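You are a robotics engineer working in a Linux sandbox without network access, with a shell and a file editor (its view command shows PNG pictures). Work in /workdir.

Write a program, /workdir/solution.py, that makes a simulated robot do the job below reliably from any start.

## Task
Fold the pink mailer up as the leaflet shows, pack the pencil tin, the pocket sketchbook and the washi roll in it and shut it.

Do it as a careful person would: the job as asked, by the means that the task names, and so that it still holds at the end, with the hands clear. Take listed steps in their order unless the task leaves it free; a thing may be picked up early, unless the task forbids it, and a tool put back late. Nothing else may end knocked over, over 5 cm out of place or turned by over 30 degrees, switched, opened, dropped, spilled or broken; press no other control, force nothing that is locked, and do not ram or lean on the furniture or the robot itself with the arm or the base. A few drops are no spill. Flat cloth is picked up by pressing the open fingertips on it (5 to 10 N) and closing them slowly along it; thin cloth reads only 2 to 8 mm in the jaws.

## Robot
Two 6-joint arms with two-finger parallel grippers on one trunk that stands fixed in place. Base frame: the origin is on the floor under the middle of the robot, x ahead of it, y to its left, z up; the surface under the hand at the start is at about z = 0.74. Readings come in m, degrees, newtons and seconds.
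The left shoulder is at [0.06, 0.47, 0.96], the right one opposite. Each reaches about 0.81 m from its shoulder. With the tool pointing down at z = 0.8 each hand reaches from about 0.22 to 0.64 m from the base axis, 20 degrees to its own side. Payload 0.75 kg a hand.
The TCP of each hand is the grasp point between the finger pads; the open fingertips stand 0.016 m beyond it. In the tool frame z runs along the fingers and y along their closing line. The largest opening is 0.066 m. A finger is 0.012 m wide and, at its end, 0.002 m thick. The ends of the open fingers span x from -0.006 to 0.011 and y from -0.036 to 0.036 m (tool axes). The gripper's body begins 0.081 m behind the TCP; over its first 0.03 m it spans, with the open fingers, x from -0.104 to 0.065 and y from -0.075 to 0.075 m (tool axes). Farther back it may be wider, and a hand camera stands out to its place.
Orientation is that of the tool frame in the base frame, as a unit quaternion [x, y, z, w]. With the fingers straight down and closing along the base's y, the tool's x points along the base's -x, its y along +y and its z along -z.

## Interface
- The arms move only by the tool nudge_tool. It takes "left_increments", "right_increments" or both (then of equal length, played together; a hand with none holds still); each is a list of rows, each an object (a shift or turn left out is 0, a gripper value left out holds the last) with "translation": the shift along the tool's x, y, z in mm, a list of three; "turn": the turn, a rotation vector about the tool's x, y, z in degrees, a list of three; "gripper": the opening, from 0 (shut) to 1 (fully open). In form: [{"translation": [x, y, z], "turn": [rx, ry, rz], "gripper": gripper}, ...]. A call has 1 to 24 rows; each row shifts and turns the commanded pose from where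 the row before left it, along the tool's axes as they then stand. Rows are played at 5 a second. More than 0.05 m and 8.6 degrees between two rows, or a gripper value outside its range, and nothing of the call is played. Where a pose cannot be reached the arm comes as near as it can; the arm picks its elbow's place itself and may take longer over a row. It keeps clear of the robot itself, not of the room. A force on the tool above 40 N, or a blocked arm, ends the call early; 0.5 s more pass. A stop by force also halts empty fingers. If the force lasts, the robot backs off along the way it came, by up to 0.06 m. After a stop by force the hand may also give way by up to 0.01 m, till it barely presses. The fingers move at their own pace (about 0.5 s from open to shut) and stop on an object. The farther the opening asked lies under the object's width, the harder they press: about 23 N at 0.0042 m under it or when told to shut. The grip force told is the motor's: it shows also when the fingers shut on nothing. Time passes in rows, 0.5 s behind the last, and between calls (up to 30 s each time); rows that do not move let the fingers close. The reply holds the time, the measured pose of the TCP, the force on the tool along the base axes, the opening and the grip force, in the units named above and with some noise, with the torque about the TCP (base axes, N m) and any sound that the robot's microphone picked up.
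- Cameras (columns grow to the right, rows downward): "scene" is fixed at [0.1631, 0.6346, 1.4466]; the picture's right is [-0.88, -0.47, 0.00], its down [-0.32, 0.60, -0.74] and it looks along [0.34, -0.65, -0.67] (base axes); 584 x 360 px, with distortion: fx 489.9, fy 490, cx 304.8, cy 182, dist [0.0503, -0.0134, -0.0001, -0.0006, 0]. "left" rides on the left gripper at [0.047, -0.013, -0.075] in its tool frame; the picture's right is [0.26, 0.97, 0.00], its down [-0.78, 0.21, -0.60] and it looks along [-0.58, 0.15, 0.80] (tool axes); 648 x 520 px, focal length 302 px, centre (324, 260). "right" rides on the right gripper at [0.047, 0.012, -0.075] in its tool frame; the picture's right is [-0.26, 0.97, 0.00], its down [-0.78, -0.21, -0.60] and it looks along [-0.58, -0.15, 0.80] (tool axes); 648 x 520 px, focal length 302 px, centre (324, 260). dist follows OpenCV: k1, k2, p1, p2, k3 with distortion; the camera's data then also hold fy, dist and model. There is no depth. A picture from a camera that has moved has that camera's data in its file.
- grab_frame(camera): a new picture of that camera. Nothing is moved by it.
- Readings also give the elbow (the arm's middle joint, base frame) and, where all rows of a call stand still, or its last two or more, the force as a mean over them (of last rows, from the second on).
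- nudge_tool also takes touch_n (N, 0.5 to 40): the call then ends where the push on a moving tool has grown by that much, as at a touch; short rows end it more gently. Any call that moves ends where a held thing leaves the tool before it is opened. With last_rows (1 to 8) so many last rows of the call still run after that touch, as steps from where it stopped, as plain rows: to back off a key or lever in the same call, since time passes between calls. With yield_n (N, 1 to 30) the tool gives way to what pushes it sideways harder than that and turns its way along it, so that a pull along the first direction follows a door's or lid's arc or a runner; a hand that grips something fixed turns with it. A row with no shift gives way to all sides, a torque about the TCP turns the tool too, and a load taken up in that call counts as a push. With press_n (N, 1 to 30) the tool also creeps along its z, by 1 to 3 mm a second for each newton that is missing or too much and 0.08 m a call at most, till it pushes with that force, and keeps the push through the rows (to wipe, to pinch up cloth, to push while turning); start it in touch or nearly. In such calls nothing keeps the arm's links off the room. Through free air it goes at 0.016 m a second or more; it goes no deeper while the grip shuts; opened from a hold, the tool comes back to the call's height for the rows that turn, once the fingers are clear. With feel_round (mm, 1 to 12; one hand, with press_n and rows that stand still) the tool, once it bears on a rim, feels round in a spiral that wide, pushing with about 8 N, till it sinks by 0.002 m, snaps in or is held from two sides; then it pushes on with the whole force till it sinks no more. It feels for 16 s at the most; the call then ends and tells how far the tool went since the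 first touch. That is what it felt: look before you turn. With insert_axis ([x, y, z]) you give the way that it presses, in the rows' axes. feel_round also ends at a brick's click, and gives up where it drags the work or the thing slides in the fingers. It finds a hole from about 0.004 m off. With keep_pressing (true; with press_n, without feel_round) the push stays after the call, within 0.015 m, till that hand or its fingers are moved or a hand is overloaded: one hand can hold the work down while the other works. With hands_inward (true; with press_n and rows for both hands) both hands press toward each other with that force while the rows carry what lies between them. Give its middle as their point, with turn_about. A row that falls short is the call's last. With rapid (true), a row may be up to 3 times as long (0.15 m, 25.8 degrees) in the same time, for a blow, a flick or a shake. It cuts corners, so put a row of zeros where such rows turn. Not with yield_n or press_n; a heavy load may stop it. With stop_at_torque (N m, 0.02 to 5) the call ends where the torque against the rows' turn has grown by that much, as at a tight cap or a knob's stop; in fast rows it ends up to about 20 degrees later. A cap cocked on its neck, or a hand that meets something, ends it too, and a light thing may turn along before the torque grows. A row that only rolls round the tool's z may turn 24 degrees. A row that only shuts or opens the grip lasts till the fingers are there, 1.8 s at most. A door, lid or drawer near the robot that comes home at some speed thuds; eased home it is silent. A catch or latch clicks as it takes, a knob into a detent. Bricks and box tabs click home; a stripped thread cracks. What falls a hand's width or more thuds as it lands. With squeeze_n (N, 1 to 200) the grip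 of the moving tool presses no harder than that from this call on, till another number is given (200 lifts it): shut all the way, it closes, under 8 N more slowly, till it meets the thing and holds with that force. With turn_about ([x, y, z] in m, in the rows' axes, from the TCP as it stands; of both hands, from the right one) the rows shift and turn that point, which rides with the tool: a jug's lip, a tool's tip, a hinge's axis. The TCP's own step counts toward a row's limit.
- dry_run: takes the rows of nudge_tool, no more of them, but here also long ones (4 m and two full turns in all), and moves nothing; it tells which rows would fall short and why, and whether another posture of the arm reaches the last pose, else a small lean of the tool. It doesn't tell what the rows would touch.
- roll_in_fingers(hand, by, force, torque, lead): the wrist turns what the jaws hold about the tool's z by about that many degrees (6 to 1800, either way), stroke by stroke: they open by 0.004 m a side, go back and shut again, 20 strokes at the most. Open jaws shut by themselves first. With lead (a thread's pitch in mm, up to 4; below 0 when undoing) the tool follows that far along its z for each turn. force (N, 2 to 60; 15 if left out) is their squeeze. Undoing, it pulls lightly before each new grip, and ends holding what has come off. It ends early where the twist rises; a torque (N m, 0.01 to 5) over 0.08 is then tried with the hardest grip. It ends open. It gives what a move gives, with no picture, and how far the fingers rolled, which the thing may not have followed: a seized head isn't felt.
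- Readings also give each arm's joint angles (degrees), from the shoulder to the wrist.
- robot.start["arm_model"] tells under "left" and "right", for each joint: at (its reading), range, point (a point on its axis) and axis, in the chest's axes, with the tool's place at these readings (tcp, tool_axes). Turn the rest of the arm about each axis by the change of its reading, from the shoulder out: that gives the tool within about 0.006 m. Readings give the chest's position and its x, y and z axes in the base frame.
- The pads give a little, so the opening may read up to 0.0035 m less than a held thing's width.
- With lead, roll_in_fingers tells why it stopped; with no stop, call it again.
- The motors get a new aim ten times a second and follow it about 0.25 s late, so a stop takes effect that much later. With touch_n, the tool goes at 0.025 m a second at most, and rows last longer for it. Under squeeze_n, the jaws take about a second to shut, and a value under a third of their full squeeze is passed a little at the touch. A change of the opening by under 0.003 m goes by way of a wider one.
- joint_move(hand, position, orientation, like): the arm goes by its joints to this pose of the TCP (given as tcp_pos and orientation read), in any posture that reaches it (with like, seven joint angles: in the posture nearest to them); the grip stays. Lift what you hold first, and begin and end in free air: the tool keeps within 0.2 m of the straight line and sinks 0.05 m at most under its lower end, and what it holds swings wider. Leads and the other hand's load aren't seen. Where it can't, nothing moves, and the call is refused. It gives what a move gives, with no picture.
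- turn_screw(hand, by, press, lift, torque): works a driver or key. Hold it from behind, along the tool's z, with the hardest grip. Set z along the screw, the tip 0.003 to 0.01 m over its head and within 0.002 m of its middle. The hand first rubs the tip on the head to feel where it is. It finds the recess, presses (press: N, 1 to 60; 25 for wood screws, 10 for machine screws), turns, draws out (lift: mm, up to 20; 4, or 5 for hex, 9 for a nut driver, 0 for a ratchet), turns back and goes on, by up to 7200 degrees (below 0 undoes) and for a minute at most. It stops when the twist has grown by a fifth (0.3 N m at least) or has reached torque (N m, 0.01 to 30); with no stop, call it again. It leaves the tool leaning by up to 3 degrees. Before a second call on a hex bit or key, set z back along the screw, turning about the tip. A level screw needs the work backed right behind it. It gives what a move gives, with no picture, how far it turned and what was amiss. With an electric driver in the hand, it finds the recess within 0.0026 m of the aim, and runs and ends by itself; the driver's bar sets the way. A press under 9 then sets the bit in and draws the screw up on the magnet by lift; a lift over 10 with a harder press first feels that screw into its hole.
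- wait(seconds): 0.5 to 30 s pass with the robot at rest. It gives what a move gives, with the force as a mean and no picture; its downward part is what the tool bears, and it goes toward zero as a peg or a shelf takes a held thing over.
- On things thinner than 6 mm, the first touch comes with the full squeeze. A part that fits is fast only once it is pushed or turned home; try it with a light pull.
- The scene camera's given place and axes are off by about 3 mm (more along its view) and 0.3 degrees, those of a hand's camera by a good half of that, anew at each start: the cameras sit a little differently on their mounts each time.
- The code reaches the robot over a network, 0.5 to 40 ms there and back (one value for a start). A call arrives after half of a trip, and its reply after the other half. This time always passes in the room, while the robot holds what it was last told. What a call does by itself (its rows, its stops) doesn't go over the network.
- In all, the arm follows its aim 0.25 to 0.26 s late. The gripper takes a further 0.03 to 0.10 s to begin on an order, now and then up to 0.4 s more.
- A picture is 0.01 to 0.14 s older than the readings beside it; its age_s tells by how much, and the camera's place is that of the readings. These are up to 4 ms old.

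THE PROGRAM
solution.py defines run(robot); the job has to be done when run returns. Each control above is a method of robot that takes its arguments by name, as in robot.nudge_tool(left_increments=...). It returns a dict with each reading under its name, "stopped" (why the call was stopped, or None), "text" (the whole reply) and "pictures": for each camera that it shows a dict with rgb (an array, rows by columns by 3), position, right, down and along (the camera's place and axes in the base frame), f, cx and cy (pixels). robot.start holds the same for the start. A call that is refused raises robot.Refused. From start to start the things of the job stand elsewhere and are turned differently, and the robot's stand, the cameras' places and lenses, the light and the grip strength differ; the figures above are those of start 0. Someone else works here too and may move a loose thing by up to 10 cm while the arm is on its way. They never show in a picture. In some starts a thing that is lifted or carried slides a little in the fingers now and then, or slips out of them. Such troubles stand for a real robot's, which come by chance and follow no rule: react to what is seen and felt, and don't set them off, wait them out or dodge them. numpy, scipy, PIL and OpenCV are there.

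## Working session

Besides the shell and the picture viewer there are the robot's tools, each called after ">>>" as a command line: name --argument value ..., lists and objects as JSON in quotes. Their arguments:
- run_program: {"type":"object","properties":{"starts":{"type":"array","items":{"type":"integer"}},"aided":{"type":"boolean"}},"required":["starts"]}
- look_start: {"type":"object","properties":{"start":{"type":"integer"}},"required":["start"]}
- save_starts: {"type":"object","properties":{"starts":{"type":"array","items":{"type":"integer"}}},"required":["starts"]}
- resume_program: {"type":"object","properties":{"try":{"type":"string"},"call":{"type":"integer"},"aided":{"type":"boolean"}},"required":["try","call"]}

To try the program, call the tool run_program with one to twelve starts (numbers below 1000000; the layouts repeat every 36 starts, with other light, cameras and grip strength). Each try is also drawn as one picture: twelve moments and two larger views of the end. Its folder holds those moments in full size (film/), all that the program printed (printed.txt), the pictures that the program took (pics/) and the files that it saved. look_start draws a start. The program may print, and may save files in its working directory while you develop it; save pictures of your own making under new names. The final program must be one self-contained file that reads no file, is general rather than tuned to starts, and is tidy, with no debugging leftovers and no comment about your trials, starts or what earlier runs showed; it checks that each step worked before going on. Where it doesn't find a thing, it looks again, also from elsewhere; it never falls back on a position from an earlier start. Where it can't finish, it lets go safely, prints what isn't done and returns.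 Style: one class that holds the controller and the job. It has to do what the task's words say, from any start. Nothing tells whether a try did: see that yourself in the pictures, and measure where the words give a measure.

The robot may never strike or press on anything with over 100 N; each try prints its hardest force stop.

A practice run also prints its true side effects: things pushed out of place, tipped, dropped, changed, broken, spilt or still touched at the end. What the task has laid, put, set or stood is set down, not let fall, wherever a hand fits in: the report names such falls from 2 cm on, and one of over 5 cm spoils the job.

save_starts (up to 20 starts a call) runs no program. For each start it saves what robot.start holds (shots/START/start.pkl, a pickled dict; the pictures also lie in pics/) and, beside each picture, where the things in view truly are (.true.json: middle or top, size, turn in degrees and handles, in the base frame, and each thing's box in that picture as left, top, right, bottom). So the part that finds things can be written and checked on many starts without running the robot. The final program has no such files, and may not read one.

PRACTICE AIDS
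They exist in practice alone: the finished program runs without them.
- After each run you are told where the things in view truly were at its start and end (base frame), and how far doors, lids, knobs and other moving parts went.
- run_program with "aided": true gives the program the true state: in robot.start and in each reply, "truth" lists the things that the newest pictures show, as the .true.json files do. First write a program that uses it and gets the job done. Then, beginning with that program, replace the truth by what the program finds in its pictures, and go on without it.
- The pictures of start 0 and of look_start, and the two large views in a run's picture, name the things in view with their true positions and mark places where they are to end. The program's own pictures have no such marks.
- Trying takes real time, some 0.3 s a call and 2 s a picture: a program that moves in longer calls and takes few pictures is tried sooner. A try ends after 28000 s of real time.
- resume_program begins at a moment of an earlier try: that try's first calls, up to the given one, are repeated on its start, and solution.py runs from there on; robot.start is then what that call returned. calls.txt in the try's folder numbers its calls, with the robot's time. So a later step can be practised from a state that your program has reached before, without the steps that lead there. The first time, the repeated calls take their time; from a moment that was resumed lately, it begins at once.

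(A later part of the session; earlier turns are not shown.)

```bash
cd /workdir; cat src/a_geom.py src/a_vision.py
```

```text
"""Folds the roll-end mailer, packs it and shuts it. Lengths are in mm, angles in degrees, forces in N.

Box frame: origin under the middle of the base, x to the right side wall, y to the lid, z up.
"""
import functools
import itertools
import re
from collections import namedtuple

import cv2
import numpy as np
from scipy.optimize import least_squares
from scipy.spatial import ConvexHull
from scipy.spatial.transform import Rotation

inv, norm = np.linalg.inv, np.linalg.norm
X, Y, Z = np.eye(3)
Halt = RuntimeError

# ---------------------------------------------------------------- the robot

HANDS = ('left', 'right')
OTHER = {'left': 'right', 'right': 'left'}
SIDE = {'left': -1, 'right': 1}
SHOULDER = {'left': np.array([60., 470, 960]), 'right': np.array([60., -470, 960])}
SENSE = {'left': np.array([-1., 1, 1, -1, 1, -1]), 'right': np.ones(6)}
UPPER_ARM, BEND, FOREARM, HAND = np.hypot(300, 60), np.arctan2(60, 300), 300., 199.7
LIMITS = np.array([[-170, -100, 36, -168, 14, -170], [170, 68, 172, 168, 102, 170]], float)
DEAD_BAND = np.array([.2, .82, .42, .2, .28, .25])
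STIFFNESS = np.array([1150, 4600, 4000, 900, 1100, 200.])  # N mm a degree
TIP, OPEN = np.array([4., 0, 16]), 66.
TABLE, PLATFORM = 740., (170., 833.)


def unit(v):
    return np.asarray(v, float) / norm(v)


def spin(axis, angle):
    return cv2.Rodrigues(np.asarray(axis, float) * np.radians(angle))[0]


def rotvec(R):
    return Rotation.from_matrix(R).as_rotvec(degrees=True)


def frame(R=np.eye(3), p=0):
    T = np.eye(4)
    T[:3, :3], T[:3, 3] = R, p
    return T


def planar(x, y, yaw, z=TABLE):
    return frame(spin(Z, yaw), [x, y, z])


def heading(v):
    return np.degrees(np.arctan2(v[1], v[0]))


def wrap(angle, period=360):
    return (angle + period / 2) % period - period / 2


def apply(T, points):
    """Points moved by a pose, or by each of a stack of poses."""
    return np.asarray(points, float) @ T[..., :3, :3].swapaxes(-1, -2) + (T[:3, 3] if T.ndim == 2 else T[:, None, :3, 3])


def between(A, B, t):
    return frame(A[:3, :3] @ spin(rotvec(A[:3, :3].T @ B[:3, :3]), t), A[:3, 3] + (B[:3, 3] - A[:3, 3]) * t)


def apart(A, B):
    """Distance and angle between two poses."""
    return norm(A[:3, 3] - B[:3, 3]), np.degrees(np.arccos(np.clip((np.sum(A[:3, :3] * B[:3, :3]) - 1) / 2, -1, 1)))


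def pointing(azimuth, tilt):
    """The direction that is tilt off straight down, toward azimuth."""
    a, t = np.radians([azimuth, tilt])
    return np.array([np.sin(t) * np.cos(a), np.sin(t) * np.sin(a), -np.cos(t)])


def aim(along, closing):
    z = unit(along)
    y = unit(closing - z * np.dot(closing, z))
    return np.stack([np.cross(y, z), y, z], 1)


def basic(k, angle):
    R = np.eye(3)
    i, j = (k + 1) % 3, (k + 2) % 3
    R[i, i] = R[j, j] = np.cos(angle)
    R[j, i] = np.sin(angle)
    R[i, j] = -R[j, i]
    return R


def chain(hand, q):
    """Joint axes, a point on each, and the tool's pose."""
    a = np.radians(q) * SENSE[hand]
    turret = basic(2, a[0])
    elbow = SHOULDER[hand] + turret @ basic(1, a[1]) @ [60, 0, 300]
    fore = turret @ basic(1, a[1] + a[2] - np.pi / 2)
    wrist = elbow + fore[:, 0] * FOREARM
    rolled = fore @ basic(0, a[3])
    last = rolled @ basic(1, a[4]) @ basic(0, a[5])
    axes = np.array([Z, turret[:, 1], turret[:, 1], fore[:, 0], rolled[:, 1], last[:, 0]]) * SENSE[hand][:, None]
    points = np.array([SHOULDER[hand], SHOULDER[hand], elbow, wrist, wrist, wrist])
    return axes, points, frame(last @ basic(1, np.pi / 2), wrist + last[:, 0] * HAND)


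def forward(hand, q):
    return chain(hand, q)[2]


def inverse(hand, T):
    """Joint angles for a tool pose or a stack of them; out of reach the elbow comes out straight, beyond LIMITS."""
    x, y, z, p = T[..., :3, :].T
    w = (p.T - z.T * HAND - SHOULDER[hand]).T
    bend = np.arccos(np.clip(((w * w).sum(0) - UPPER_ARM ** 2 - FOREARM ** 2) / (2 * UPPER_ARM * FOREARM), -1, 1))
    a0, a2 = np.arctan2(w[1], w[0]), bend + BEND
    a1 = (np.arctan2(np.hypot(w[0], w[1]), w[2]) - BEND
          - np.arctan2(FOREARM * np.sin(bend), UPPER_ARM + FOREARM * np.cos(bend)))

    def along_forearm(v, pitch=a1 + a2):
        return (v[0] * np.cos(a0) + v[1] * np.sin(a0)) * np.sin(pitch) + v[2] * np.cos(pitch)

    wrist = (np.arctan2(z[1] * np.cos(a0) - z[0] * np.sin(a0), along_forearm(z, a1 + a2 + np.pi / 2)),
             np.arccos(np.clip(along_forearm(z), -1, 1)), np.arctan2(along_forearm(y), -along_forearm(x)))
    return np.degrees([a0, a1, a2, *wrist]).T * SENSE[hand]


def tip_jacobian(hand, q):
    axes, points, T = chain(hand, q)
    return np.cross(axes, apply(T, TIP) - points).T


def corners(xs, ys, zs):
    return np.array(list(itertools.product(xs, ys, zs)), float)


@functools.lru_cache(None)
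def gripper(gap):
    """The hand as convex parts, the two fingers first: for each its planes and points along its edges."""
    g = gap / 2
    shapes = [np.r_[corners((-1.5, 9.5), (s * g, s * (g + 2.5)), (16,)),
                    corners((-27, 29), (s * (g + 4), s * (g + 25)), (-45, -72))] for s in (1, -1)]
    shapes += [corners((-26, 28), (-75, 75), (-99, -73)), corners((-34, 34), (-32, 32), (-230, -80)),
               corners((-110, -35), (-24, 24), (-137, -95)), corners((30, 63), (-26, 26), (-97, -68))]
    parts = []
    for shape in shapes:
        planes = np.unique(ConvexHull(shape).equations.round(5), axis=0)
        lies = np.abs(shape @ planes[:, :3].T + planes[:, 3]) < .01
        edges = [np.linspace(shape[i], shape[j], int(norm(shape[i] - shape[j]) / 16) + 2)
                 for i, j in itertools.combinations(range(len(shape)), 2) if (lies[i] & lies[j]).sum() >= 2]
        parts.append((planes, np.unique(np.concatenate(edges).round(2), axis=0)))
    return parts


FINGERS, BODY = slice(2), slice(2, None)


def hand_points(T, gap, parts=slice(None)):
    return apply(T, np.concatenate([points for _, points in gripper(round(gap))[parts]]))


def hand_distance(T, gap, cloud, parts=slice(None)):
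    """For a pose or each of a stack, how far the points of a cloud stay from the hand; below 0 inside it."""
    if T.ndim == 2:
        return hand_distance(T[None], gap, cloud, parts)[0]
    if not len(T):
        return np.zeros(0)
    if len(T) > 64:
        return np.concatenate([hand_distance(T[i:i + 64], gap, cloud, parts) for i in range(0, len(T), 64)])
    back, least = inv(T), np.full(len(T), 40.)
    for planes, points in gripper(round(gap))[parts]:
        span = apply(T, points[::3]).reshape(-1, 3)
        near = cloud[((cloud > span.min(0) - 55) & (cloud < span.max(0) + 55)).all(1)]
        heights = (planes @ back).astype(np.float32) @ np.c_[near, np.ones(len(near))].T.astype(np.float32)
        least = np.minimum(least, heights.max(1).min(1, initial=40))
    return least


def thinned(cloud, cell):
    return cloud[np.unique((cloud / cell).round() @ [1e6, 1e3, 1], return_index=True)[1]]


# ---------------------------------------------------------------- the mailer

Panel = namedtuple('Panel', 'parent hinge out outline')
CARD = 3.
KEEPS = .57  # the share of a fold that the card keeps


def blank():
    """The panels of the flat blank: parent, a point of the crease, the way out from it, and the outline."""
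    def both(half):
        return half + [(-x, y) for x, y in half[::-1]]

    def placed(outline, sx, sy=1):
        return [(x * sx, y * sy) for x, y in outline]

    ear = [(80, 54.5), (123, 54.5), (127.1, 58), (127.1, 96.3), (102.7, 110.7), (80, 112.4)]
    wing = [(72, 116), (84, 119.3), (97.3, 126.6), (112.4, 140.7), (125.8, 159), (125.8, 188.3), (72, 207.7)]
    panels = {'base': (None, (0, 0), Y, both([(83.2, -51.5), (83.2, 51.5)])),
              'front wall': ('base', (0, -51.5), -Y, both([(80, -51.5), (80, -114.3)])),
              'back wall': ('base', (0, 51.5), Y, both([(80, 51.5), (80, 114.6)])),
              'lid': ('back wall', (0, 114.6), Y, both([(72, 114.6), (72, 214.4)])),
              'tuck flap': ('lid', (0, 214.4), Y, both([(67.3, 214.4), (67.3, 252), (64.4, 261), (57.7, 267.3), (49, 270.5)]))}
    for side, s in SIDE.items():
        for name, parent, x, outline in (
                ('front ear', 'front wall', 80, placed(ear, s, -1)),
                ('back ear', 'back wall', 80, placed(ear, s)),
                ('lid wing', 'lid', 72, placed(wing, s)),
                ('outer wall', 'base', 83.2, placed([(83.2, -53), (146.4, -53), (146.4, 53), (83.2, 53)], s)),
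                ('wall top', f'{side} outer wall', 146.4, placed([(146.4, -48.5), (153.1, -48.7), (153.1, 48.7), (146.4, 48.5)], s)),
                ('inner wall', f'{side} wall top', 153.1, placed([(153.1, -48.7), (214, -45.9), (214, 45.9), (153.1, 48.7)], s))):
            panels[f'{side} {name}'] = (parent, (x * s, 0), X * s, outline)
    return {name: Panel(parent, np.array([*hinge, CARD / 2]), out, np.array(outline, float))
            for name, (parent, hinge, out, outline) in panels.items()}


PANELS = blank()
CREASES = list(PANELS)[1:]
SIDE_WALL = ('outer wall', 'wall top', 'inner wall', 'front ear', 'back ear')
LID = ('lid', 'tuck flap', 'left lid wing', 'right lid wing')


def by_fold(function):
    """Remembers what a function gave for the latest crease angles."""
    cached = functools.lru_cache(400)(lambda angles, *more: function(dict(zip(CREASES, angles)), *more))
    return lambda fold, *more: cached(tuple(fold[name] for name in CREASES), *more)


@by_fold
def panel_poses(fold):
    """For each panel the map from the flat blank into the box frame."""
    poses = {'base': np.eye(4)}
    for name in CREASES:
        panel = PANELS[name]
        R = spin((panel.out[1], -panel.out[0], 0), fold[name])
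        poses[name] = poses[panel.parent] @ frame(R, panel.hinge - R @ panel.hinge)
    return poses


@functools.lru_cache(None)
def panel_points(name):
    outline = PANELS[name].outline
    rim = [np.linspace(a, b, int(norm(a - b) / 5) + 2)[:-1] for a, b in zip(outline, np.roll(outline, -1, 0))]
    grid = corners(*[np.arange(lo, hi, 11) for lo, hi in zip(outline.min(0), outline.max(0))], [1])
    points = np.concatenate(rim + [grid[(grid @ ConvexHull(outline).equations.T).max(1) < -3, :2]])
    return np.c_[points, np.full(len(points), CARD / 2)]


@by_fold
def card_points(fold, without=()):
    """Points of the panels that stand clear of the table."""
    poses = panel_poses(fold)
    points = np.concatenate([apply(poses[name], panel_points(name)) for name in CREASES if name not in without])
    return points[points[:, 2] > 5]


def widened(cloud, by):
    """A cloud with a margin, which may differ from point to point."""
    return np.concatenate([cloud + step * by for step in np.r_[np.eye(3), -np.eye(3)]])


@by_fold
def card_shell(fold):
    """The panels with a margin that grows with the height, as the doubt about their place does."""
    points = card_points(fold)
    return thinned(np.r_[points, widened(points, np.clip(points[:, 2:] / 5 - 10, 0, 14))], 7)


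Way = namedtuple('Way', 'pose gap force fold')


def way(tip, R, gap=0., finger=0, force=(0, 0, 0), fold=None):
    """A waypoint in the box frame, by the tip of one finger (1, -1) or the point between the tips (0)."""
    return Way(frame(R, tip - R @ (TIP + Y * finger * gap / 2)), gap, np.array(force, float), fold or {})


def shifted(w, by):
    return w._replace(pose=frame(p=by) @ w.pose, force=np.zeros(3))


def drawn_back(w, far):
    return shifted(w, unit(Z - w.pose[:3, 2]) * far)


TURNS = np.array([frame(aim(pointing(azimuth, tilt), spin(Z, azimuth + roll) @ X))
                  for tilt, azimuth, roll in itertools.product(range(10, 65, 9), range(0, 360, 12), range(0, 360, 30))])

SKIN = np.concatenate([np.linspace((x0, y * 2.5, 16), (x1, y * 29, -45), 30) for x0, x1 in ((-1.5, -27), (9.5, 29)) for y in (1, -1)])


def against(name, T, point, spread):
    """The poses in which shut fingers touch the outer face of a panel that lies at T, or its edge, near a point of it."""
    local = frame(T[:3, :3].T) @ TURNS
    local = local[local[:, 2, 2] > -.05]
    local[:, :3, 3] = [*point, 0] - local[:, :3, :3] @ TIP
    skin, sides = apply(local, SKIN), ConvexHull(PANELS[name].outline).equations
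    height = np.where((skin[..., :2] @ sides[:, :2].T + sides[:, 2]).max(2) < 0, skin[..., 2], -np.inf)
    local[:, 2, 3] -= height.max(1)
    return T @ local[norm(skin[np.arange(len(skin)), height.argmax(1), :2] - point, axis=1) < spread]


def sole(R, gap=0.):
    """How far the lowest corner of a fingertip (of both, if shut) lies under the tip's middle."""
    return 5 * abs(R[2, 0]) + (0 if gap else 2.5 * abs(R[2, 1]))


@functools.lru_cache(None)
def patch(name, x, y):
    """Dense points of a panel's outer face round one of its points."""
    outline = PANELS[name].outline
    rim = [np.linspace(a, b, int(norm(a - b) / 1.5) + 2) for a, b in zip(outline, np.roll(outline, -1, 0))]
    grid = corners(*[np.arange(-21, 22, 1.5) + c for c in (x, y)], [1])
    points = np.concatenate(rim + [grid[(grid @ ConvexHull(outline).equations.T).max(1) < 0, :2]])
    return np.c_[points, np.zeros(len(points))]


def touching(w, cloud, away, finger=0):
    """The waypoint moved along away till its finger (0: both) just touches the cloud."""
    local, along = (cloud - w.pose[:3, 3]) @ w.pose[:3, :3], away @ w.pose[:3, :3]
    shifts = []
    for planes, _ in gripper(round(w.gap))[{1: slice(1), -1: slice(1, 2), 0: FINGERS}[finger]]:
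        rate = planes[:, :3] @ along + 1e-9
        t = (local @ planes[:, :3].T + planes[:, 3]) / rate
        enter, leave = t[:, rate > 0].max(1), t[:, rate < 0].min(1)
        shifts += list(leave[enter <= leave])
    return w._replace(pose=frame(p=away * max(shifts, default=0)) @ w.pose)


# ---------------------------------------------------------------- pictures

Shot = namedtuple('Shot', 'camera joints pose lens colour')
PINK = np.array([0, 1, .7], np.float32)
CAMERAS = ('scene', *HANDS)
GRID = corners(np.arange(-100, 900, 4), np.arange(-700, 700, 4), [TABLE]).reshape(250, 350, 3)


def develop(camera, picture, joints, table):
    """A picture without distortion, as the logarithms of green, of red over green and of blue over green, less the table's.

    What the black arms hide is not a number.
    """
    lens = np.array([[picture['f'], 0, picture['cx'] - .5], [0, picture.get('fy', picture['f']), picture['cy'] - .5], [0, 0, 1]])
    rgb = cv2.undistort(picture['rgb'], lens, np.array(picture['dist'])) if 'dist' in picture else picture['rgb']
    red, green, blue = np.log(rgb.astype(np.float32) + 8).transpose(2, 0, 1)
    colour = np.dstack([green, red - green, blue - green]) - np.float32(table)
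    smooth, size = cv2.blur(colour, (3, 3)), 5 if camera == 'scene' else 11
    light, redder, bluer = smooth.transpose(2, 0, 1)
    black = np.uint8((light < -1.05) & (np.abs(redder) < .2) & (bluer < .3) | (light + np.maximum(redder, bluer).clip(0) < -1.7))
    black = cv2.morphologyEx(cv2.morphologyEx(black, cv2.MORPH_OPEN, np.ones((size, size))), cv2.MORPH_CLOSE, np.ones((15, 15)))
    colour[cv2.dilate(black, np.ones((5, 5))) > 0] = np.nan
    pose = frame(np.array([picture[axis] for axis in ('right', 'down', 'along')]).T, np.array(picture['position']) * 1000)
    return Shot(camera, joints, pose, lens, colour)


def project(shot, points):
    seen = (points - shot.pose[:3, 3]) @ (shot.pose[:3, :3] @ shot.lens.T)
    return seen[..., :2] / np.maximum(seen[..., 2:], 1)


def sample(image, pixels):
    return cv2.remap(image, np.float32(pixels), None, cv2.INTER_LINEAR, borderValue=(np.nan,) * 4)


def vote(measure, middle, width):
    """1 well over the middle, -1 well under it and 0 where nothing is seen."""
    return np.nan_to_num(np.clip((measure - middle) / width, -1, 1))


def pinkness(colour):
    return vote(colour @ PINK, .19, .08)


def find_blank(shots):
    """The pose at which the flat blank best covers the pink seen on the table, and the share of it that was seen."""
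    votes = np.clip(sum(pinkness(sample(shot.colour, project(shot, GRID))) for shot in shots), -1, 1)
    best = -np.inf, None
    for yaw in range(-180, 180, 4):
        mask = np.zeros((151, 151), np.float32)
        for panel in PANELS.values():
            cv2.fillConvexPoly(mask, np.int32(panel.outline @ spin(Z, yaw)[1::-1, :2].T * 4 + 75 * 16), 1, shift=4)
        scores = cv2.filter2D(votes, -1, 2 * mask - cv2.dilate(mask, np.ones((9, 9))), borderType=cv2.BORDER_CONSTANT)
        x, y, _ = GRID.reshape(-1, 3)[scores.argmax()]
        best = max(best, (scores.max() / mask.sum(), planar(x, y, yaw)), key=lambda pair: pair[0])
    return best


def covered(shot, votes, polygons):
    """The sum of the votes, in a picture of half the size, that convex polygons cover."""
    mask = np.zeros(votes.shape, np.uint8)
    pixels = np.int32(np.clip(project(shot, np.concatenate(polygons)) * 8 - 4, -1e5, 1e5))
    for end, polygon in zip(itertools.accumulate(map(len, polygons)), polygons):
        cv2.fillConvexPoly(mask, cv2.convexHull(pixels[end - len(polygon):end]), 1, shift=4)
    return cv2.mean(votes, mask)[0] * cv2.countNonZero(mask)


def halved(votes):
    return cv2.resize(votes, None, fx=.5, fy=.5, interpolation=cv2.INTER_AREA)


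def search(score, start, spreads):
    """Climbs a score along one parameter after the other, at first in wide steps; it costs to leave the start."""
    x, best = np.array(start, float), score(np.array(start, float))
    for steps in (-2, -1.5, -1, -.5, .5, 1, 1.5, 2), (-1, -.5, -.25, .25, .5, 1), (-.25, -.1, .1, .25), (-.1, .1):
        for i in np.flatnonzero(spreads):
            trials = x + np.outer(steps, np.eye(len(x))[i] * spreads[i])
            scores = [score(trial) - (((trial - start) / (spreads + 1e-9)) ** 2).sum() for trial in trials]
            if max(scores) > best:
                x, best = trials[np.argmax(scores)], max(scores)
    return x


def card_edges():
    """Points along the panels' outlines: the point, the way out, the panel's number, and that of the crease there or 0."""
    names, edges = list(PANELS), []
    for number, (name, panel) in enumerate(PANELS.items()):
        joined = [(k, ConvexHull(other.outline).equations) for k, (key, other) in enumerate(PANELS.items())
                  if other.parent == name or key == panel.parent]
        for a, b in zip(panel.outline, np.roll(panel.outline, -1, 0)):
            out = unit((a - b)[::-1] * [1, -1])
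            out *= np.sign(out @ (a - panel.outline.mean(0)))
            for point in np.linspace(a, b, int(norm(a - b) / 5) + 2)[1:-1]:
                crease = [max(k, number) for k, sides in joined if (sides @ [*(point + out * .2), 1]).max() < 0]
                edges.append((*point, CARD / 2, *out, 0, number, max(crease, default=0)))
    edges = np.array(edges)
    lineage = np.eye(len(names))
    for number, name in enumerate(CREASES, 1):
        lineage[number] += lineage[names.index(PANELS[name].parent)]
    return edges[:, :3], edges[:, 3:6], edges[:, 6].astype(int), edges[:, 7].astype(int), lineage[:, 1:]


EDGE_POINT, EDGE_OUT, EDGE_PANEL, EDGE_CREASE, LINEAGE = card_edges()
SIDES = [ConvexHull(panel.outline).equations for panel in PANELS.values()]


def seen_edges(eye, poses, angles):
    """The edge points of the panels' faces that an eye sees, with their ways out and along, and their panels' numbers."""
    eyes = apply(inv(poses), eye[None])[:, 0]
    facing = np.sign(eyes[EDGE_PANEL, 2] - CARD / 2)
    bend = np.r_[90, angles][EDGE_CREASE] * facing * (EDGE_CREASE > 0)
    inset = CARD / 2 * np.tan(np.radians(np.clip(bend, 0, 130) / 2))
    local = EDGE_POINT + np.outer(facing * CARD / 2, Z) - EDGE_OUT * inset[:, None]
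    R = poses[EDGE_PANEL, :3, :3]
    points, out, along = [np.einsum('nij,nj->ni', R, v) for v in (local, EDGE_OUT, np.cross(Z, EDGE_OUT))]
    points += poses[EDGE_PANEL, :3, 3]
    ray = eyes[EDGE_PANEL] - local
    seen = ((EDGE_CREASE == 0) | (np.abs(bend) > 30)) & (np.abs(ray[:, 2]) > .12 * norm(ray, axis=1))
    for number, (there, origin, sides) in enumerate(zip(apply(inv(poses), points - out), eyes, SIDES)):
        share = (CARD / 2 - there[:, 2]) / (origin[2] - there[:, 2])
        crossing = there[:, :2] + (origin[:2] - there[:, :2]) * share[:, None]
        seen &= (EDGE_PANEL == number) | (share < 0) | (share > 1) | ((crossing @ sides[:, :2].T + sides[:, 2]).max(1) > 2)
    return points[seen], out[seen], along[seen], EDGE_PANEL[seen]


def edge_misses(shot, points, out, along, reach):
    """For edge points, how many pixels farther out the pink face ends, how sure that is, and pixels gained by a shift."""
    pixels = project(shot, points)
    tangent = project(shot, points + along) - pixels
    tangent /= norm(tangent, axis=1, keepdims=True) + 1e-9
    normal = tangent[:, ::-1] * [1, -1]
    normal *= np.sign(((project(shot, points + out) - pixels) * normal).sum(1, keepdims=True))
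    steps = np.arange(-reach - 1.5, reach + 2, .5)
    lines = pixels[:, None] + normal[:, None] * steps[:, None]
    profile = sum(sample(shot.colour, lines + tangent[:, None] * side) for side in (-1.5, 0, 1.5)) / 3
    pink, light, steps = profile @ PINK, profile[..., 0], steps[3:-3]
    strength = np.clip(pink[:, :-6] - pink[:, 6:], 0, .45) / .3 + np.minimum(np.abs(light[:, :-6] - light[:, 6:]), .6) / .5
    strength = np.nan_to_num(strength) * (pink[:, :-6] > .2)
    best = (strength * np.exp(-.7 * (steps / reach) ** 2)).argmax(1)
    peak = strength[np.arange(len(best)), best]
    sharp = np.nan_to_num(np.clip(pink[:, 2:-4] - pink[:, 4:-2], 0, 1) / .3 + np.abs(light[:, 2:-4] - light[:, 4:-2]) / .7) ** 2
    sharp *= np.abs(steps - steps[best, None]) < 1.6
    misses = sharp @ steps / (sharp.sum(1) + 1e-9)
    sure = np.where(np.isfinite(pink).all(1), np.clip(peak * 2 - .5, 0, 1), np.nan)
    gain = ((project(shot, points[:, None] + np.eye(3)) - pixels[:, None]) * normal[:, None]).sum(2)
    return misses, sure, gain


def nudged(T, step):
    """A pose turned about its own origin and shifted, in base axes."""
    return frame(spin(step[:3], 1) @ T[:3, :3], T[:3, 3] + step[3:])


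def twists(axes, points):
    """The motion for a degree about each axis through its point."""
    return np.radians(np.c_[axes, np.cross(points, axes)])


def free_twists(T):
    return np.r_[twists(np.eye(3), T[:3, 3]), np.eye(6)[3:]]


Fit = namedtuple('Fit', 'box fold shots information found')
HINGES = np.array([PANELS[name].hinge for name in CREASES]), np.cross([PANELS[name].out for name in CREASES], Z)


def fit_edges(shots, box, fold, spreads, reaches):
    """Fits the box's turn and place, the creases and the cameras' poses to the edges in the pictures.

    spreads tells how far each of these may be off. found gives, by panel, the edge points that agree and those in view.
    """
    x, first = np.zeros(len(spreads)), 3 + len(CREASES)
    for reach in *reaches, None:
        here = nudged(box, np.r_[0, 0, x[:3], 0])
        angles = np.array([fold[name] for name in CREASES]) + x[3:first]
        moved = [shot._replace(pose=nudged(shot.pose, step)) for shot, step in zip(shots, x[first:].reshape(-1, 6))]
        if reach is None:
            return Fit(here, dict(zip(CREASES, angles)), moved, information, dict(zip(PANELS, found.T)))
        poses = here @ np.array(list(panel_poses(dict(zip(CREASES, angles))).values()))
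        hinges = twists(np.einsum('nij,nj->ni', poses[1:, :3, :3], HINGES[1]), apply(poses[1:], HINGES[0][:, None])[:, 0])
        rows = []
        for number, shot in enumerate(moved):
            points, out, along, panels = seen_edges(shot.pose[:3, 3], poses, angles)
            misses, sure, gain = edge_misses(shot, points, out, along, reach)
            wrench, slopes = np.c_[np.cross(points, gain), gain], np.zeros((len(points), len(x)))
            slopes[:, :3], slopes[:, 3:first] = wrench @ free_twists(here)[2:5].T, wrench @ hinges.T * LINEAGE[panels]
            slopes[:, first + 6 * number:][:, :6] = -wrench @ free_twists(shot.pose).T
            rows.append([part[np.isfinite(sure)] for part in (slopes, misses, sure, panels)])
        slopes, misses, sure, panels = map(np.concatenate, zip(*rows))
        step, prior = np.zeros(len(x)), np.diag(1 / spreads ** 2)
        for scale in reach, reach / 2.5, reach / 4:
            weights = sure / (1 + ((misses - slopes @ step) / scale) ** 2) ** 2 / max(1.5, reach / 4) ** 2
            information = slopes.T * weights @ slopes
            step = np.linalg.solve(information + prior, slopes.T @ (weights * misses) - prior @ x)
        x += step
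        agree = (sure > .3) & (np.abs(misses - slopes @ step) < 1.5)
        found = np.array([np.bincount(panels, counted, len(PANELS)) for counted in (agree, None)])


def fit_outline(shots, box, fold, spreads):
    """The box's pose and crease angles at which the card best covers the pink in the pictures."""
    votes = [halved(pinkness(shot.colour)) for shot in shots]
    outlines = [np.c_[panel.outline, np.full(len(panel.outline), CARD / 2)] for panel in PANELS.values()]

    def state(x):
        return nudged(box, np.r_[0, 0, x[:3], 0]), {name: fold[name] + by for name, by in zip(CREASES, x[3:])}

    def score(x):
        here, angles = state(x)
        polygons = [apply(here @ T, outline) for T, outline in zip(panel_poses(angles).values(), outlines)]
        return sum(covered(shot, own, polygons) for shot, own in zip(shots, votes)) / 15

    return state(search(score, np.zeros(len(spreads)), spreads))


def find_table_edge(shots, near):
    """The way from the table's front edge to its back, and how far along that way the edge lies."""
    colours = [sample(shot.colour, project(shot, GRID)) for shot in shots]
    votes = sum(vote(-norm(colour * [.1, 1, 1], axis=2), -.11, .03) * (pinkness(colour) < 0) for colour in colours)
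    close = norm(GRID - near, axis=2) < 400
    votes, points, best = np.clip(votes, -1, 1)[close], GRID[close] - near, (-np.inf,)
    for angle in range(-60, 61, 2):
        ahead = spin(Z, angle) @ X
        counts = np.histogram(points @ ahead, 60, (-240, 0), weights=votes)[0]
        steps = np.correlate(counts, np.repeat([-1, 1], 8))
        best = max(best, (steps.max(), angle, near @ ahead - 208 + 4 * steps.argmax()))
    return spin(Z, best[1]) @ X, best[2]


# ---------------------------------------------------------------- the things to pack

Thing = namedtuple('Thing', 'size spot has_colour')  # the jaws close across the first measure; the spot is in the box
THINGS = {'pencil tin': Thing((34, 72, 16), (-29, 0), lambda red, blue: (blue - red > .5) & (blue > .25)),
          'pocket sketchbook': Thing((50, 38, 17), (21, 27), lambda red, blue: (red < -.12) & (blue < .05)),
          'washi roll': Thing((44, 44, 16), (21, -18), lambda red, blue: (red > .45) & (blue < -.45) & (red - blue > 1.15))}
Place = namedtuple('Place', 'pose size')
TRAY, TRAY_FLOOR = (140, 240, 10), 6


def outline_points(place):
    """Points round the top of a block."""
    ring = np.array([(-1, -1, 2), (1, -1, 2), (1, 1, 2), (-1, 1, 2), (-1, -1, 2)]) * place.size / 2
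    return apply(place.pose, np.concatenate([np.linspace(a, b, int(norm(a - b) / 8) + 2) for a, b in zip(ring, ring[1:])]))


def beyond(place, points):
    """How far points lie outside a block, seen from above."""
    return (np.abs((points - place.pose[:3, 3]) @ place.pose[:3, :2]) - np.array(place.size[:2]) / 2).max(-1)


def on_level(shot, pixels, z):
    rays = np.c_[pixels, np.ones(len(pixels))] @ inv(shot.lens).T @ shot.pose[:3, :3].T
    return shot.pose[:3, 3] + rays * (z - shot.pose[2, 3]) / np.minimum(rays[:, 2:], -.1)


def find_thing(shot, name, floor):
    """The patch of a thing's colour that is most like one of its faces: the misfit, and the thing's place."""
    light, red, blue = cv2.blur(shot.colour, (3, 3)).transpose(2, 0, 1)
    (a, b, c), _, has_colour = THINGS[name]
    mask, best = has_colour(red, blue), (np.inf, None)
    count, labels, stats, _ = cv2.connectedComponentsWithStats(cv2.morphologyEx(np.uint8(mask), cv2.MORPH_CLOSE, np.ones((9, 9))))
    for label in 1 + np.flatnonzero(stats[1:, 4] > 30):
        patch = mask & (labels == label)
        pixels = np.argwhere(patch & (light > np.percentile(light[patch], 60) - .4))[:, ::-1]
        level = floor(on_level(shot, pixels, TABLE + c).mean(0))
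        for size, unlikely in ((a, b, c), 0), ((c, b, a), 4), ((c, a, b), 6):
            middle, sides, yaw = cv2.minAreaRect(np.float32(on_level(shot, pixels, level + size[2])[:, :2]))
            for turn, seen in (0, sides), (90, sides[::-1]):
                misfit = np.abs(np.subtract(seen, size[:2])).sum() + unlikely
                if misfit < best[0] and norm(np.subtract(middle, (400, 0))) < 600:
                    best = misfit, Place(planar(*middle, yaw + turn, level), size)
    return best


def find_tray(shots, middle):
    """The wooden tray round a point."""
    votes = [halved(vote(shot.colour @ np.float32([0, 1, -1]), .2, .06) * (pinkness(shot.colour) < 0) - (pinkness(shot.colour) > 0))
             for shot in shots]

    def tray(x):
        return Place(planar(*middle[:2] + x[1:], x[0]), TRAY)

    def score(x):
        return sum(covered(shot, own, [outline_points(tray(x))]) for shot, own in zip(shots, votes)) / 15

    return tray(search(score, np.zeros(3), np.array([45, 20, 20])))
```

```bash
cd /workdir; cat src/b_motion.py
```

```text
class Packer:
    """Controller and job."""

    def __init__(self, robot):
        self.robot, self.now = robot, robot.start
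        self.offsets = {h: np.zeros(6) for h in HANDS}
        self.mount = {camera: np.eye(4) for camera in CAMERAS}
        self.table_colour = {camera: np.array([5.2, 0, -.09]) for camera in CAMERAS}
        self.bias = {h: np.array([0, .17, -.07, 0, 0, 0]) for h in HANDS}
        self.box = np.eye(4)
        self.fold = dict.fromkeys(CREASES, 0.)
        self.ahead, self.front, self.rear = X, -np.inf, np.inf
        self.tray, self.places, self.packed, self.latched = None, {}, [], []
        self.holding = self.way_out = self.carrying = None
        self.clicks = 0
        self.commanded, self.goal, self.force, self.going, self.gap = {}, {}, {}, {}, {}
        self.take_readings()

    # ------------------------------------------------------------ moving

    def joints(self, hand):
        return np.delete(np.array(self.now[f'{hand}_joint angles'], float), 2)

    def reading(self, hand):
        return frame(Rotation.from_quat(self.now[f'{hand}_orientation']).as_matrix(), np.array(self.now[f'{hand}_tcp_pos']) * 1000)

    def correction(self, hand, q, offsets):
        return forward(hand, q + offsets) @ inv(forward(hand, q))

    def pose(self, hand):
        """Where the tool truly is."""
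        return self.correction(hand, self.joints(hand), self.offsets[hand]) @ self.reading(hand)

    def opening(self, hand):
        return max(0., self.now[f'{hand}_finger_gap'] * 1000)

    def here(self, hand):
        return Way(inv(self.box) @ self.goal[hand], self.gap[hand], self.box[:3, :3].T @ self.force[hand], {})

    def miss(self, hand):
        """From the fingertips' goal to where they are, in the box frame."""
        return self.box[:3, :3].T @ (apply(self.pose(hand), TIP) - apply(self.goal[hand], TIP))

    def take_readings(self):
        for hand in HANDS:
            self.commanded[hand], self.goal[hand] = self.reading(hand), self.pose(hand)
            self.force[hand], self.going[hand] = np.zeros(3), np.zeros(6)
            self.gap.setdefault(hand, OPEN)

    def command(self, hand, T, force):
        """The pose to ask for so that the soft joints bring the tool to T, pushing with that force."""
        q = inverse(hand, T)
        self.going[hand] = np.clip(self.going[hand] + (q - inverse(hand, self.goal[hand])) / .12, -1, 1)
        self.goal[hand], self.force[hand] = T, force
        return forward(hand, q - self.offsets[hand] - self.bias[hand] + DEAD_BAND * self.going[hand]
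                       + tip_jacobian(hand, q).T @ force / STIFFNESS)

    def rows(self, hand, ways, speed):
        """The rows that lead through waypoints, each with the number of the waypoint that it leads to."""
        rows = []
        for number, w in enumerate(ways):
            A, B, gap = self.goal[hand], self.box @ w.pose, self.gap[hand]
            start, end = self.force[hand], self.box[:3, :3] @ w.force
            far, turn = apart(A, B)
            swing = np.abs(inverse(hand, B) - inverse(hand, A)).max()
            n = int(np.ceil(max(far / speed * 5, turn / 7, swing / 10, .01)))
            for t in np.arange(1, n + 1) / n:
                last, asked = self.commanded[hand], self.command(hand, between(A, B, t), start + (end - start) * t)
                cuts = int(max(np.array(apart(last, asked)) / [49, 8.5])) + 1
                step = inv(last) @ between(last, asked, 1 / cuts)
                for _ in range(cuts):
                    shift = self.commanded[hand][:3, :3].T @ (asked[:3, 3] - last[:3, 3]) / cuts
                    self.commanded[hand] = self.commanded[hand] @ frame(step[:3, :3], shift)
                    wanted = gap + (w.gap - gap) * t
                    if abs(wanted - self.gap[hand]) > 3.1 or t == 1 and w.gap in (0, OPEN):
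                        self.gap[hand] = wanted
                    rows.append(({'translation': shift.tolist(), 'turn': rotvec(step[:3, :3]).tolist(),
                                  'gripper': float(np.clip(self.gap[hand] / OPEN, 0, 1))}, number))
        return rows

    def move(self, paths, speed=120., rest=0, **options):
        """Plays waypoints, for one hand or both."""
        rows = {hand: self.rows(hand, ways, speed) for hand, ways in paths.items()}
        count = max(map(len, rows.values())) + rest
        for first in range(0, count, 24):
            part = {f'{hand}_increments': [own[i][0] if i < len(own) else {} for i in range(first, min(count, first + 24))]
                    for hand, own in rows.items()}
            self.now = self.robot.nudge_tool(**part, **options)
            self.clicks += 'heard: click' in self.now['text']
            if self.now['stopped']:
                left = {hand: [self.here(hand)] for hand in HANDS}
                self.take_readings()
                row = re.search(r'row (\d+).*left the tool', self.now['stopped'])
                if self.carrying or not row:
                    raise Halt(self.now['stopped'])
                for hand, own in rows.items():
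                    left[hand] = paths[hand][own[min(first + int(row[1]), len(own)) - 1][1]:]
                return self.move(left, speed, rest, **options)

    def wait(self, seconds):
        self.now = self.robot.wait(seconds=seconds)

    def settle(self, hand, within=1.2, tries=3, weights=(1, 1, 1)):
        """Takes out the error that the friction of the first three joints leaves."""
        for _ in range(tries):
            miss = self.miss(hand) * weights
            if norm(miss) < within:
                return
            J = tip_jacobian(hand, inverse(hand, self.goal[hand]))[:, :3]
            errors = np.linalg.solve(J, self.box[:3, :3] @ -miss)
            for j in np.flatnonzero(norm(J, axis=0) * np.abs(errors) > .5):
                slack = 1 - self.going[hand][j] * np.sign(errors[j])
                self.going[hand][j] += np.sign(errors[j]) * min(slack, 1.5)
                if slack < .6:
                    self.bias[hand][j] = np.clip(self.bias[hand][j] - .9 * np.degrees(errors[j]), -1.5, 1.5)
            self.move({hand: [self.here(hand)]})

    # ------------------------------------------------------------ planning

    def reach(self, hand, poses, gap):
        """How far each of a stack of poses keeps from the joints' limits, the robot's platform, the leaflet and the table."""
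        q = inverse(hand, self.box @ poses)
        room = np.minimum(q - LIMITS[0], LIMITS[1] - q).min(1)
        able = room > -25
        points = apply(self.box @ poses[able], thinned(hand_points(np.eye(4), gap), 12))
        room[able] = np.min([room[able], (points[..., ::2] - PLATFORM).max(2).min(1) - 14, self.from_leaflet(points).min(1),
                             hand_points(poses[able], gap, BODY)[..., 2].min(1) - 8], 0)
        return room

    def from_leaflet(self, points):
        height = points[..., 2] - TABLE
        return np.maximum(self.rear + .3 * height - points @ self.ahead, height - 275)

    def things(self):
        """Points of the tray and of what lies outside the box, in the box frame."""
        places = [self.tray] + [place for name, place in self.places.items() if name not in (*self.packed, self.carrying)]
        return apply(inv(self.box), np.concatenate([np.zeros((0, 3))] + [outline_points(place) for place in places if place]))

    def arm_points(self, hand, w):
        """Points of the hand and of its forearm, with a margin."""
        elbow, wrist = apply(inv(self.box), chain(hand, inverse(hand, self.box @ w.pose))[1][2:4])
        return np.r_[hand_points(w.pose, w.gap), widened(np.linspace(wrist, elbow, 12), 38)]

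    def obstacles(self):
        return np.r_[card_shell(self.fold), self.things()]

    def clearance(self, hand, ways, touched=(), floor=-np.inf):
        """The least room along a stroke; the fingers may meet the panels that they work on."""
        ways = [w for w, last in zip(ways, [None] + ways) if not last or apart(w.pose, last.pose)[0] > 2]
        poses, gap = np.array([w.pose for w in ways]), max(w.gap for w in ways)
        room = self.reach(hand, poses, gap).min()
        if room <= floor or np.abs(np.diff(inverse(hand, self.box @ poses), axis=0)).max(initial=0) > 100:
            return -np.inf
        room = min(room, hand_distance(poses, gap, self.things()).min())
        if self.holding == OTHER[hand] and room > floor:
            room = min(room, hand_distance(poses, gap, self.arm_points(self.holding, self.here(self.holding))).min() - 4)
        for w in ways[::-1]:
            if room > floor:
                fold = {**self.fold, **w.fold}
                room = min(room, hand_distance(w.pose, w.gap, card_points(fold), BODY) - 5,
                           hand_distance(w.pose, w.gap, card_points(fold, tuple(touched)), FINGERS) + 2)
        return room

    def ranked(self, hand, strokes, touched=(), enough=10.):
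        """Strokes with their room, the roomiest first; among those with enough, the earlier one."""
        rated, floor = [], -8.
        for stroke in strokes:
            room = min(enough, self.clearance(hand, stroke, touched, floor))
            if room > floor:
                rated.append((room, stroke))
                floor = max(floor, room - 6)
        return sorted(rated, key=lambda pair: -pair[0])

    def roomiest(self, hand, strokes, touched):
        rated = self.ranked(hand, strokes, touched)
        if not rated:
            raise Halt(f'the {touched[0]} is out of reach')
        self.say('room', hand, touched[0], rated[0][0])
        return rated[0][1]

    def holds(self, hand, spots, by=0):
        """Poses for pressing on the card with shut fingers, the liked ones first, and the room that each has by itself."""
        turns = [aim(pointing(90 + 90 * SIDE[hand] + turn, tilt), spin(Z, roll) @ X) for tilt, turn, roll in itertools.product(
            (24, 32, 16, 40, 8, 48), (0, 15, -15, 30, -30, 50, -50, 75, -75), range(0, 360, 30))]
        poses = np.array([way(np.array([*spot, CARD][:3]) + Z * sole(R), R).pose for spot in spots for R in turns])
        room = np.full(len(poses), 10.)
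        for moved in poses, poses @ frame(p=-70 * Z), frame(p=by) @ poses:
            room[room > -8] = np.minimum(room[room > -8], self.reach(hand, moved[room > -8], 0))
        return poses[room > -8], room[room > -8]

    def best_hold(self, poses, room, cloud, enough=10.):
        """The first of these poses with enough room from the cloud, else the roomiest."""
        room, level = np.minimum(room, enough), apply(poses, TIP[None])[:, 0, 2].min(initial=99) + 8
        cloud, shell = [points[points[:, 2] > level] for points in (cloud, card_shell(self.fold))]
        for cell in 40, 16:
            room[room > -8] = np.minimum(room[room > -8], hand_distance(poses[room > -8], 0, thinned(cloud, cell)))
        best, fine = (-8., None), thinned(cloud, 5)
        for i in np.argsort(-room, kind='stable'):
            if room[i] <= best[0]:
                break
            w = Way(poses[i], 0., np.zeros(3), {})
            approach = np.array([drawn_back(w, far).pose for far in (15, 30, 45, 60, 75)])
            free = min(room[i], hand_distance(w.pose, 0, fine), hand_distance(approach, 0, shell).min())
            best = max(best, (free, w), key=lambda pair: pair[0])
        return best

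    def route(self, hand, name, contacts, others):
        """The roomiest smooth run of poses in which shut fingertips stand on a panel, one for each (point, spread, fold)."""
        runs, costs, last = np.zeros((1, 0, 4, 4)), np.zeros(1), None
        for i, (point, spread, fold) in enumerate(contacts):
            fold = {**self.fold, **fold}
            T = panel_poses(fold)[name]
            poses = against(name, T, point, spread)
            room = self.reach(hand, poses, 0)
            if i < len(contacts) * .6:
                room = np.minimum(room, self.reach(hand, frame(p=-8 * (i == 0) * T[:3, 2]) @ poses @ frame(p=-35 * Z), 0) + 2)
            for cloud, parts, margin in ((others, BODY, 0), (card_points(fold), BODY, 5), (card_points(fold, (name,)), FINGERS, -2)):
                poses, room = poses[room > -6], room[room > -6]
                room = np.minimum(room, hand_distance(poses, 0, cloud, parts) - margin)
            if not len(poses):
                raise Halt(f'the {name} is out of reach')
            q = inverse(hand, self.box @ poses)
            steps = costs + (((q[:, None] - (q[:, None] if last is None else last)) / [10, 10, 10, 25, 15, 25]) ** 2).sum(2)
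            runs = np.concatenate([runs[steps.argmin(1)], poses[:, None]], 1)
            costs, last = steps.min(1) + 8 * np.exp(-room / 4) - 2 * poses[:, :3, 2] @ T[:3, 2], q
        return runs[costs.argmin()]

    def plan(self, hand, strokes, spots, touched=()):
        """The best pair of a stroke for one hand and a hold for the other; without spots, that one stays as it is."""
        if not spots:
            return self.roomiest(hand, strokes, touched), None
        self.let_go()
        best, holds = (-8., None, None), self.holds(OTHER[hand], spots)
        for room, stroke in self.ranked(hand, strokes, touched, 5.)[:12]:
            if room <= best[0] + 1:
                break
            swept = thinned(np.concatenate([self.arm_points(hand, w) for w in stroke]), 12)
            cloud = np.concatenate([widened(swept, 8), self.obstacles()] + [card_points({**self.fold, **w.fold}) for w in stroke])
            free, hold = self.best_hold(*holds, cloud, room)
            if free > best[0]:
                best = free, stroke, hold
        if best[1] is None:
            raise Halt('no room for the hands')
        self.say('plan', hand, round(best[0], 1), 'hold', apply(best[2].pose, TIP), best[2].pose[:3, 2] * 100)
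        return best[1:]

    def parked(self, hand):
        return Way(inv(self.box) @ frame(aim(-Z, Y), [330, -330 * SIDE[hand], 1020]), self.gap[hand], np.zeros(3), {})

    def travel(self, hand, to):
        """Goes by the joints to a waypoint in free air, round the card and the other hand."""
        def leg(a, b):
            qa, qb = inverse(hand, self.box @ a.pose), inverse(hand, self.box @ b.pose)
            n = int(max(np.abs(qb - qa).max() / 9.5, *(np.array(apart(a.pose, b.pose)) / [32, 6.6]))) + 1
            return [Way(inv(self.box) @ forward(hand, qa + (qb - qa) * t), a.gap + (b.gap - a.gap) * t, np.zeros(3), {})
                    for t in np.arange(1, n + 1) / n]

        def room(path):
            poses, gap = np.array([w.pose for w in path]), max(w.gap for w in path)
            return min(self.reach(hand, poses, gap).min() + 12, hand_distance(poses, gap, cloud).min(), hand_points(poses, gap)[..., 2].min() - 10)

        start = self.here(hand)
        cloud = np.r_[self.obstacles(), self.arm_points(OTHER[hand], self.here(OTHER[hand]))]
        if self.carrying:
            cloud = thinned(widened(cloud, 22), 9)
        outward = unit(self.box[:3, :3].T @ (SHOULDER[hand] - self.box[:3, 3]) * [1, 1, 0])
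        lifts = [[]] + [[Z * up + outward * out] for up, out in ((60, 10), (120, 40), (60, 90), (170, 90))]
        needed = min(14, room([start, to]) - 1)
        best = -np.inf, None
        for via, a, b in sorted(itertools.product(([], [self.parked(hand)]), lifts, lifts),
                                key=lambda r: 250 * len(r[0]) + sum(map(norm, r[1] + r[2]))):
            stops = [start] + [shifted(start, s) for s in a] + via + [shifted(to, s) for s in b] + [to]
            path = sum(map(leg, stops[:-1], stops[1:]), [])
            best = max(best, (room(path), path), key=lambda pair: pair[0])
            if best[0] >= needed:
                break
        self.say('travel', hand, round(best[0]), round(needed), len(best[1]))
        self.move({hand: best[1]}, 200, rest=1)

    def make_way(self, hand, ways):
        """Parks the other hand if it is free and in the way of these waypoints."""
        other = OTHER[hand]
        swept = np.concatenate([self.arm_points(hand, w) for w in ways])
        if other != self.holding and hand_distance(self.here(other).pose, self.gap[other], swept) < 39:
            self.travel(other, self.parked(other))

    def back_off(self):
        """Lets go of the card and takes both hands away from it."""
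        self.carrying = None
        self.let_go()
        for hand in HANDS:
            w = self.here(hand)
            if hand_distance(w.pose, w.gap, self.obstacles()) < 12 or apply(w.pose, TIP)[2] < 40:
                w = shifted(w, 0)._replace(gap=min(OPEN, self.opening(hand) + 14))
                self.move({hand: [w]}, rest=2, squeeze_n=200)
                self.move({hand: [drawn_back(w, 70)]}, 50)

    # ------------------------------------------------------------ holding the card down

    def hold(self, hand, w, force=14.):
        self.travel(hand, drawn_back(w, 75))
        self.move({hand: [drawn_back(w, 10)]})
        self.settle(hand, 2.5, 2, (1, 1, 0))
        self.move({hand: [w, w._replace(force=-Z * force)]}, 30)
        self.holding = hand

    def let_go(self):
        hand, ways = self.holding, self.way_out
        self.holding = self.way_out = None
        if ways:
            self.move({hand: ways[:1]}, 50, rest=2)
            self.move({hand: ways[1:]}, 70)
        elif hand:
            self.goal[hand] = self.pose(hand)
            w = self.here(hand)
            self.move({hand: [shifted(w, Z * 2), shifted(w, Z * 10)]}, 30)
            self.move({hand: [drawn_back(w, 75)]})
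```

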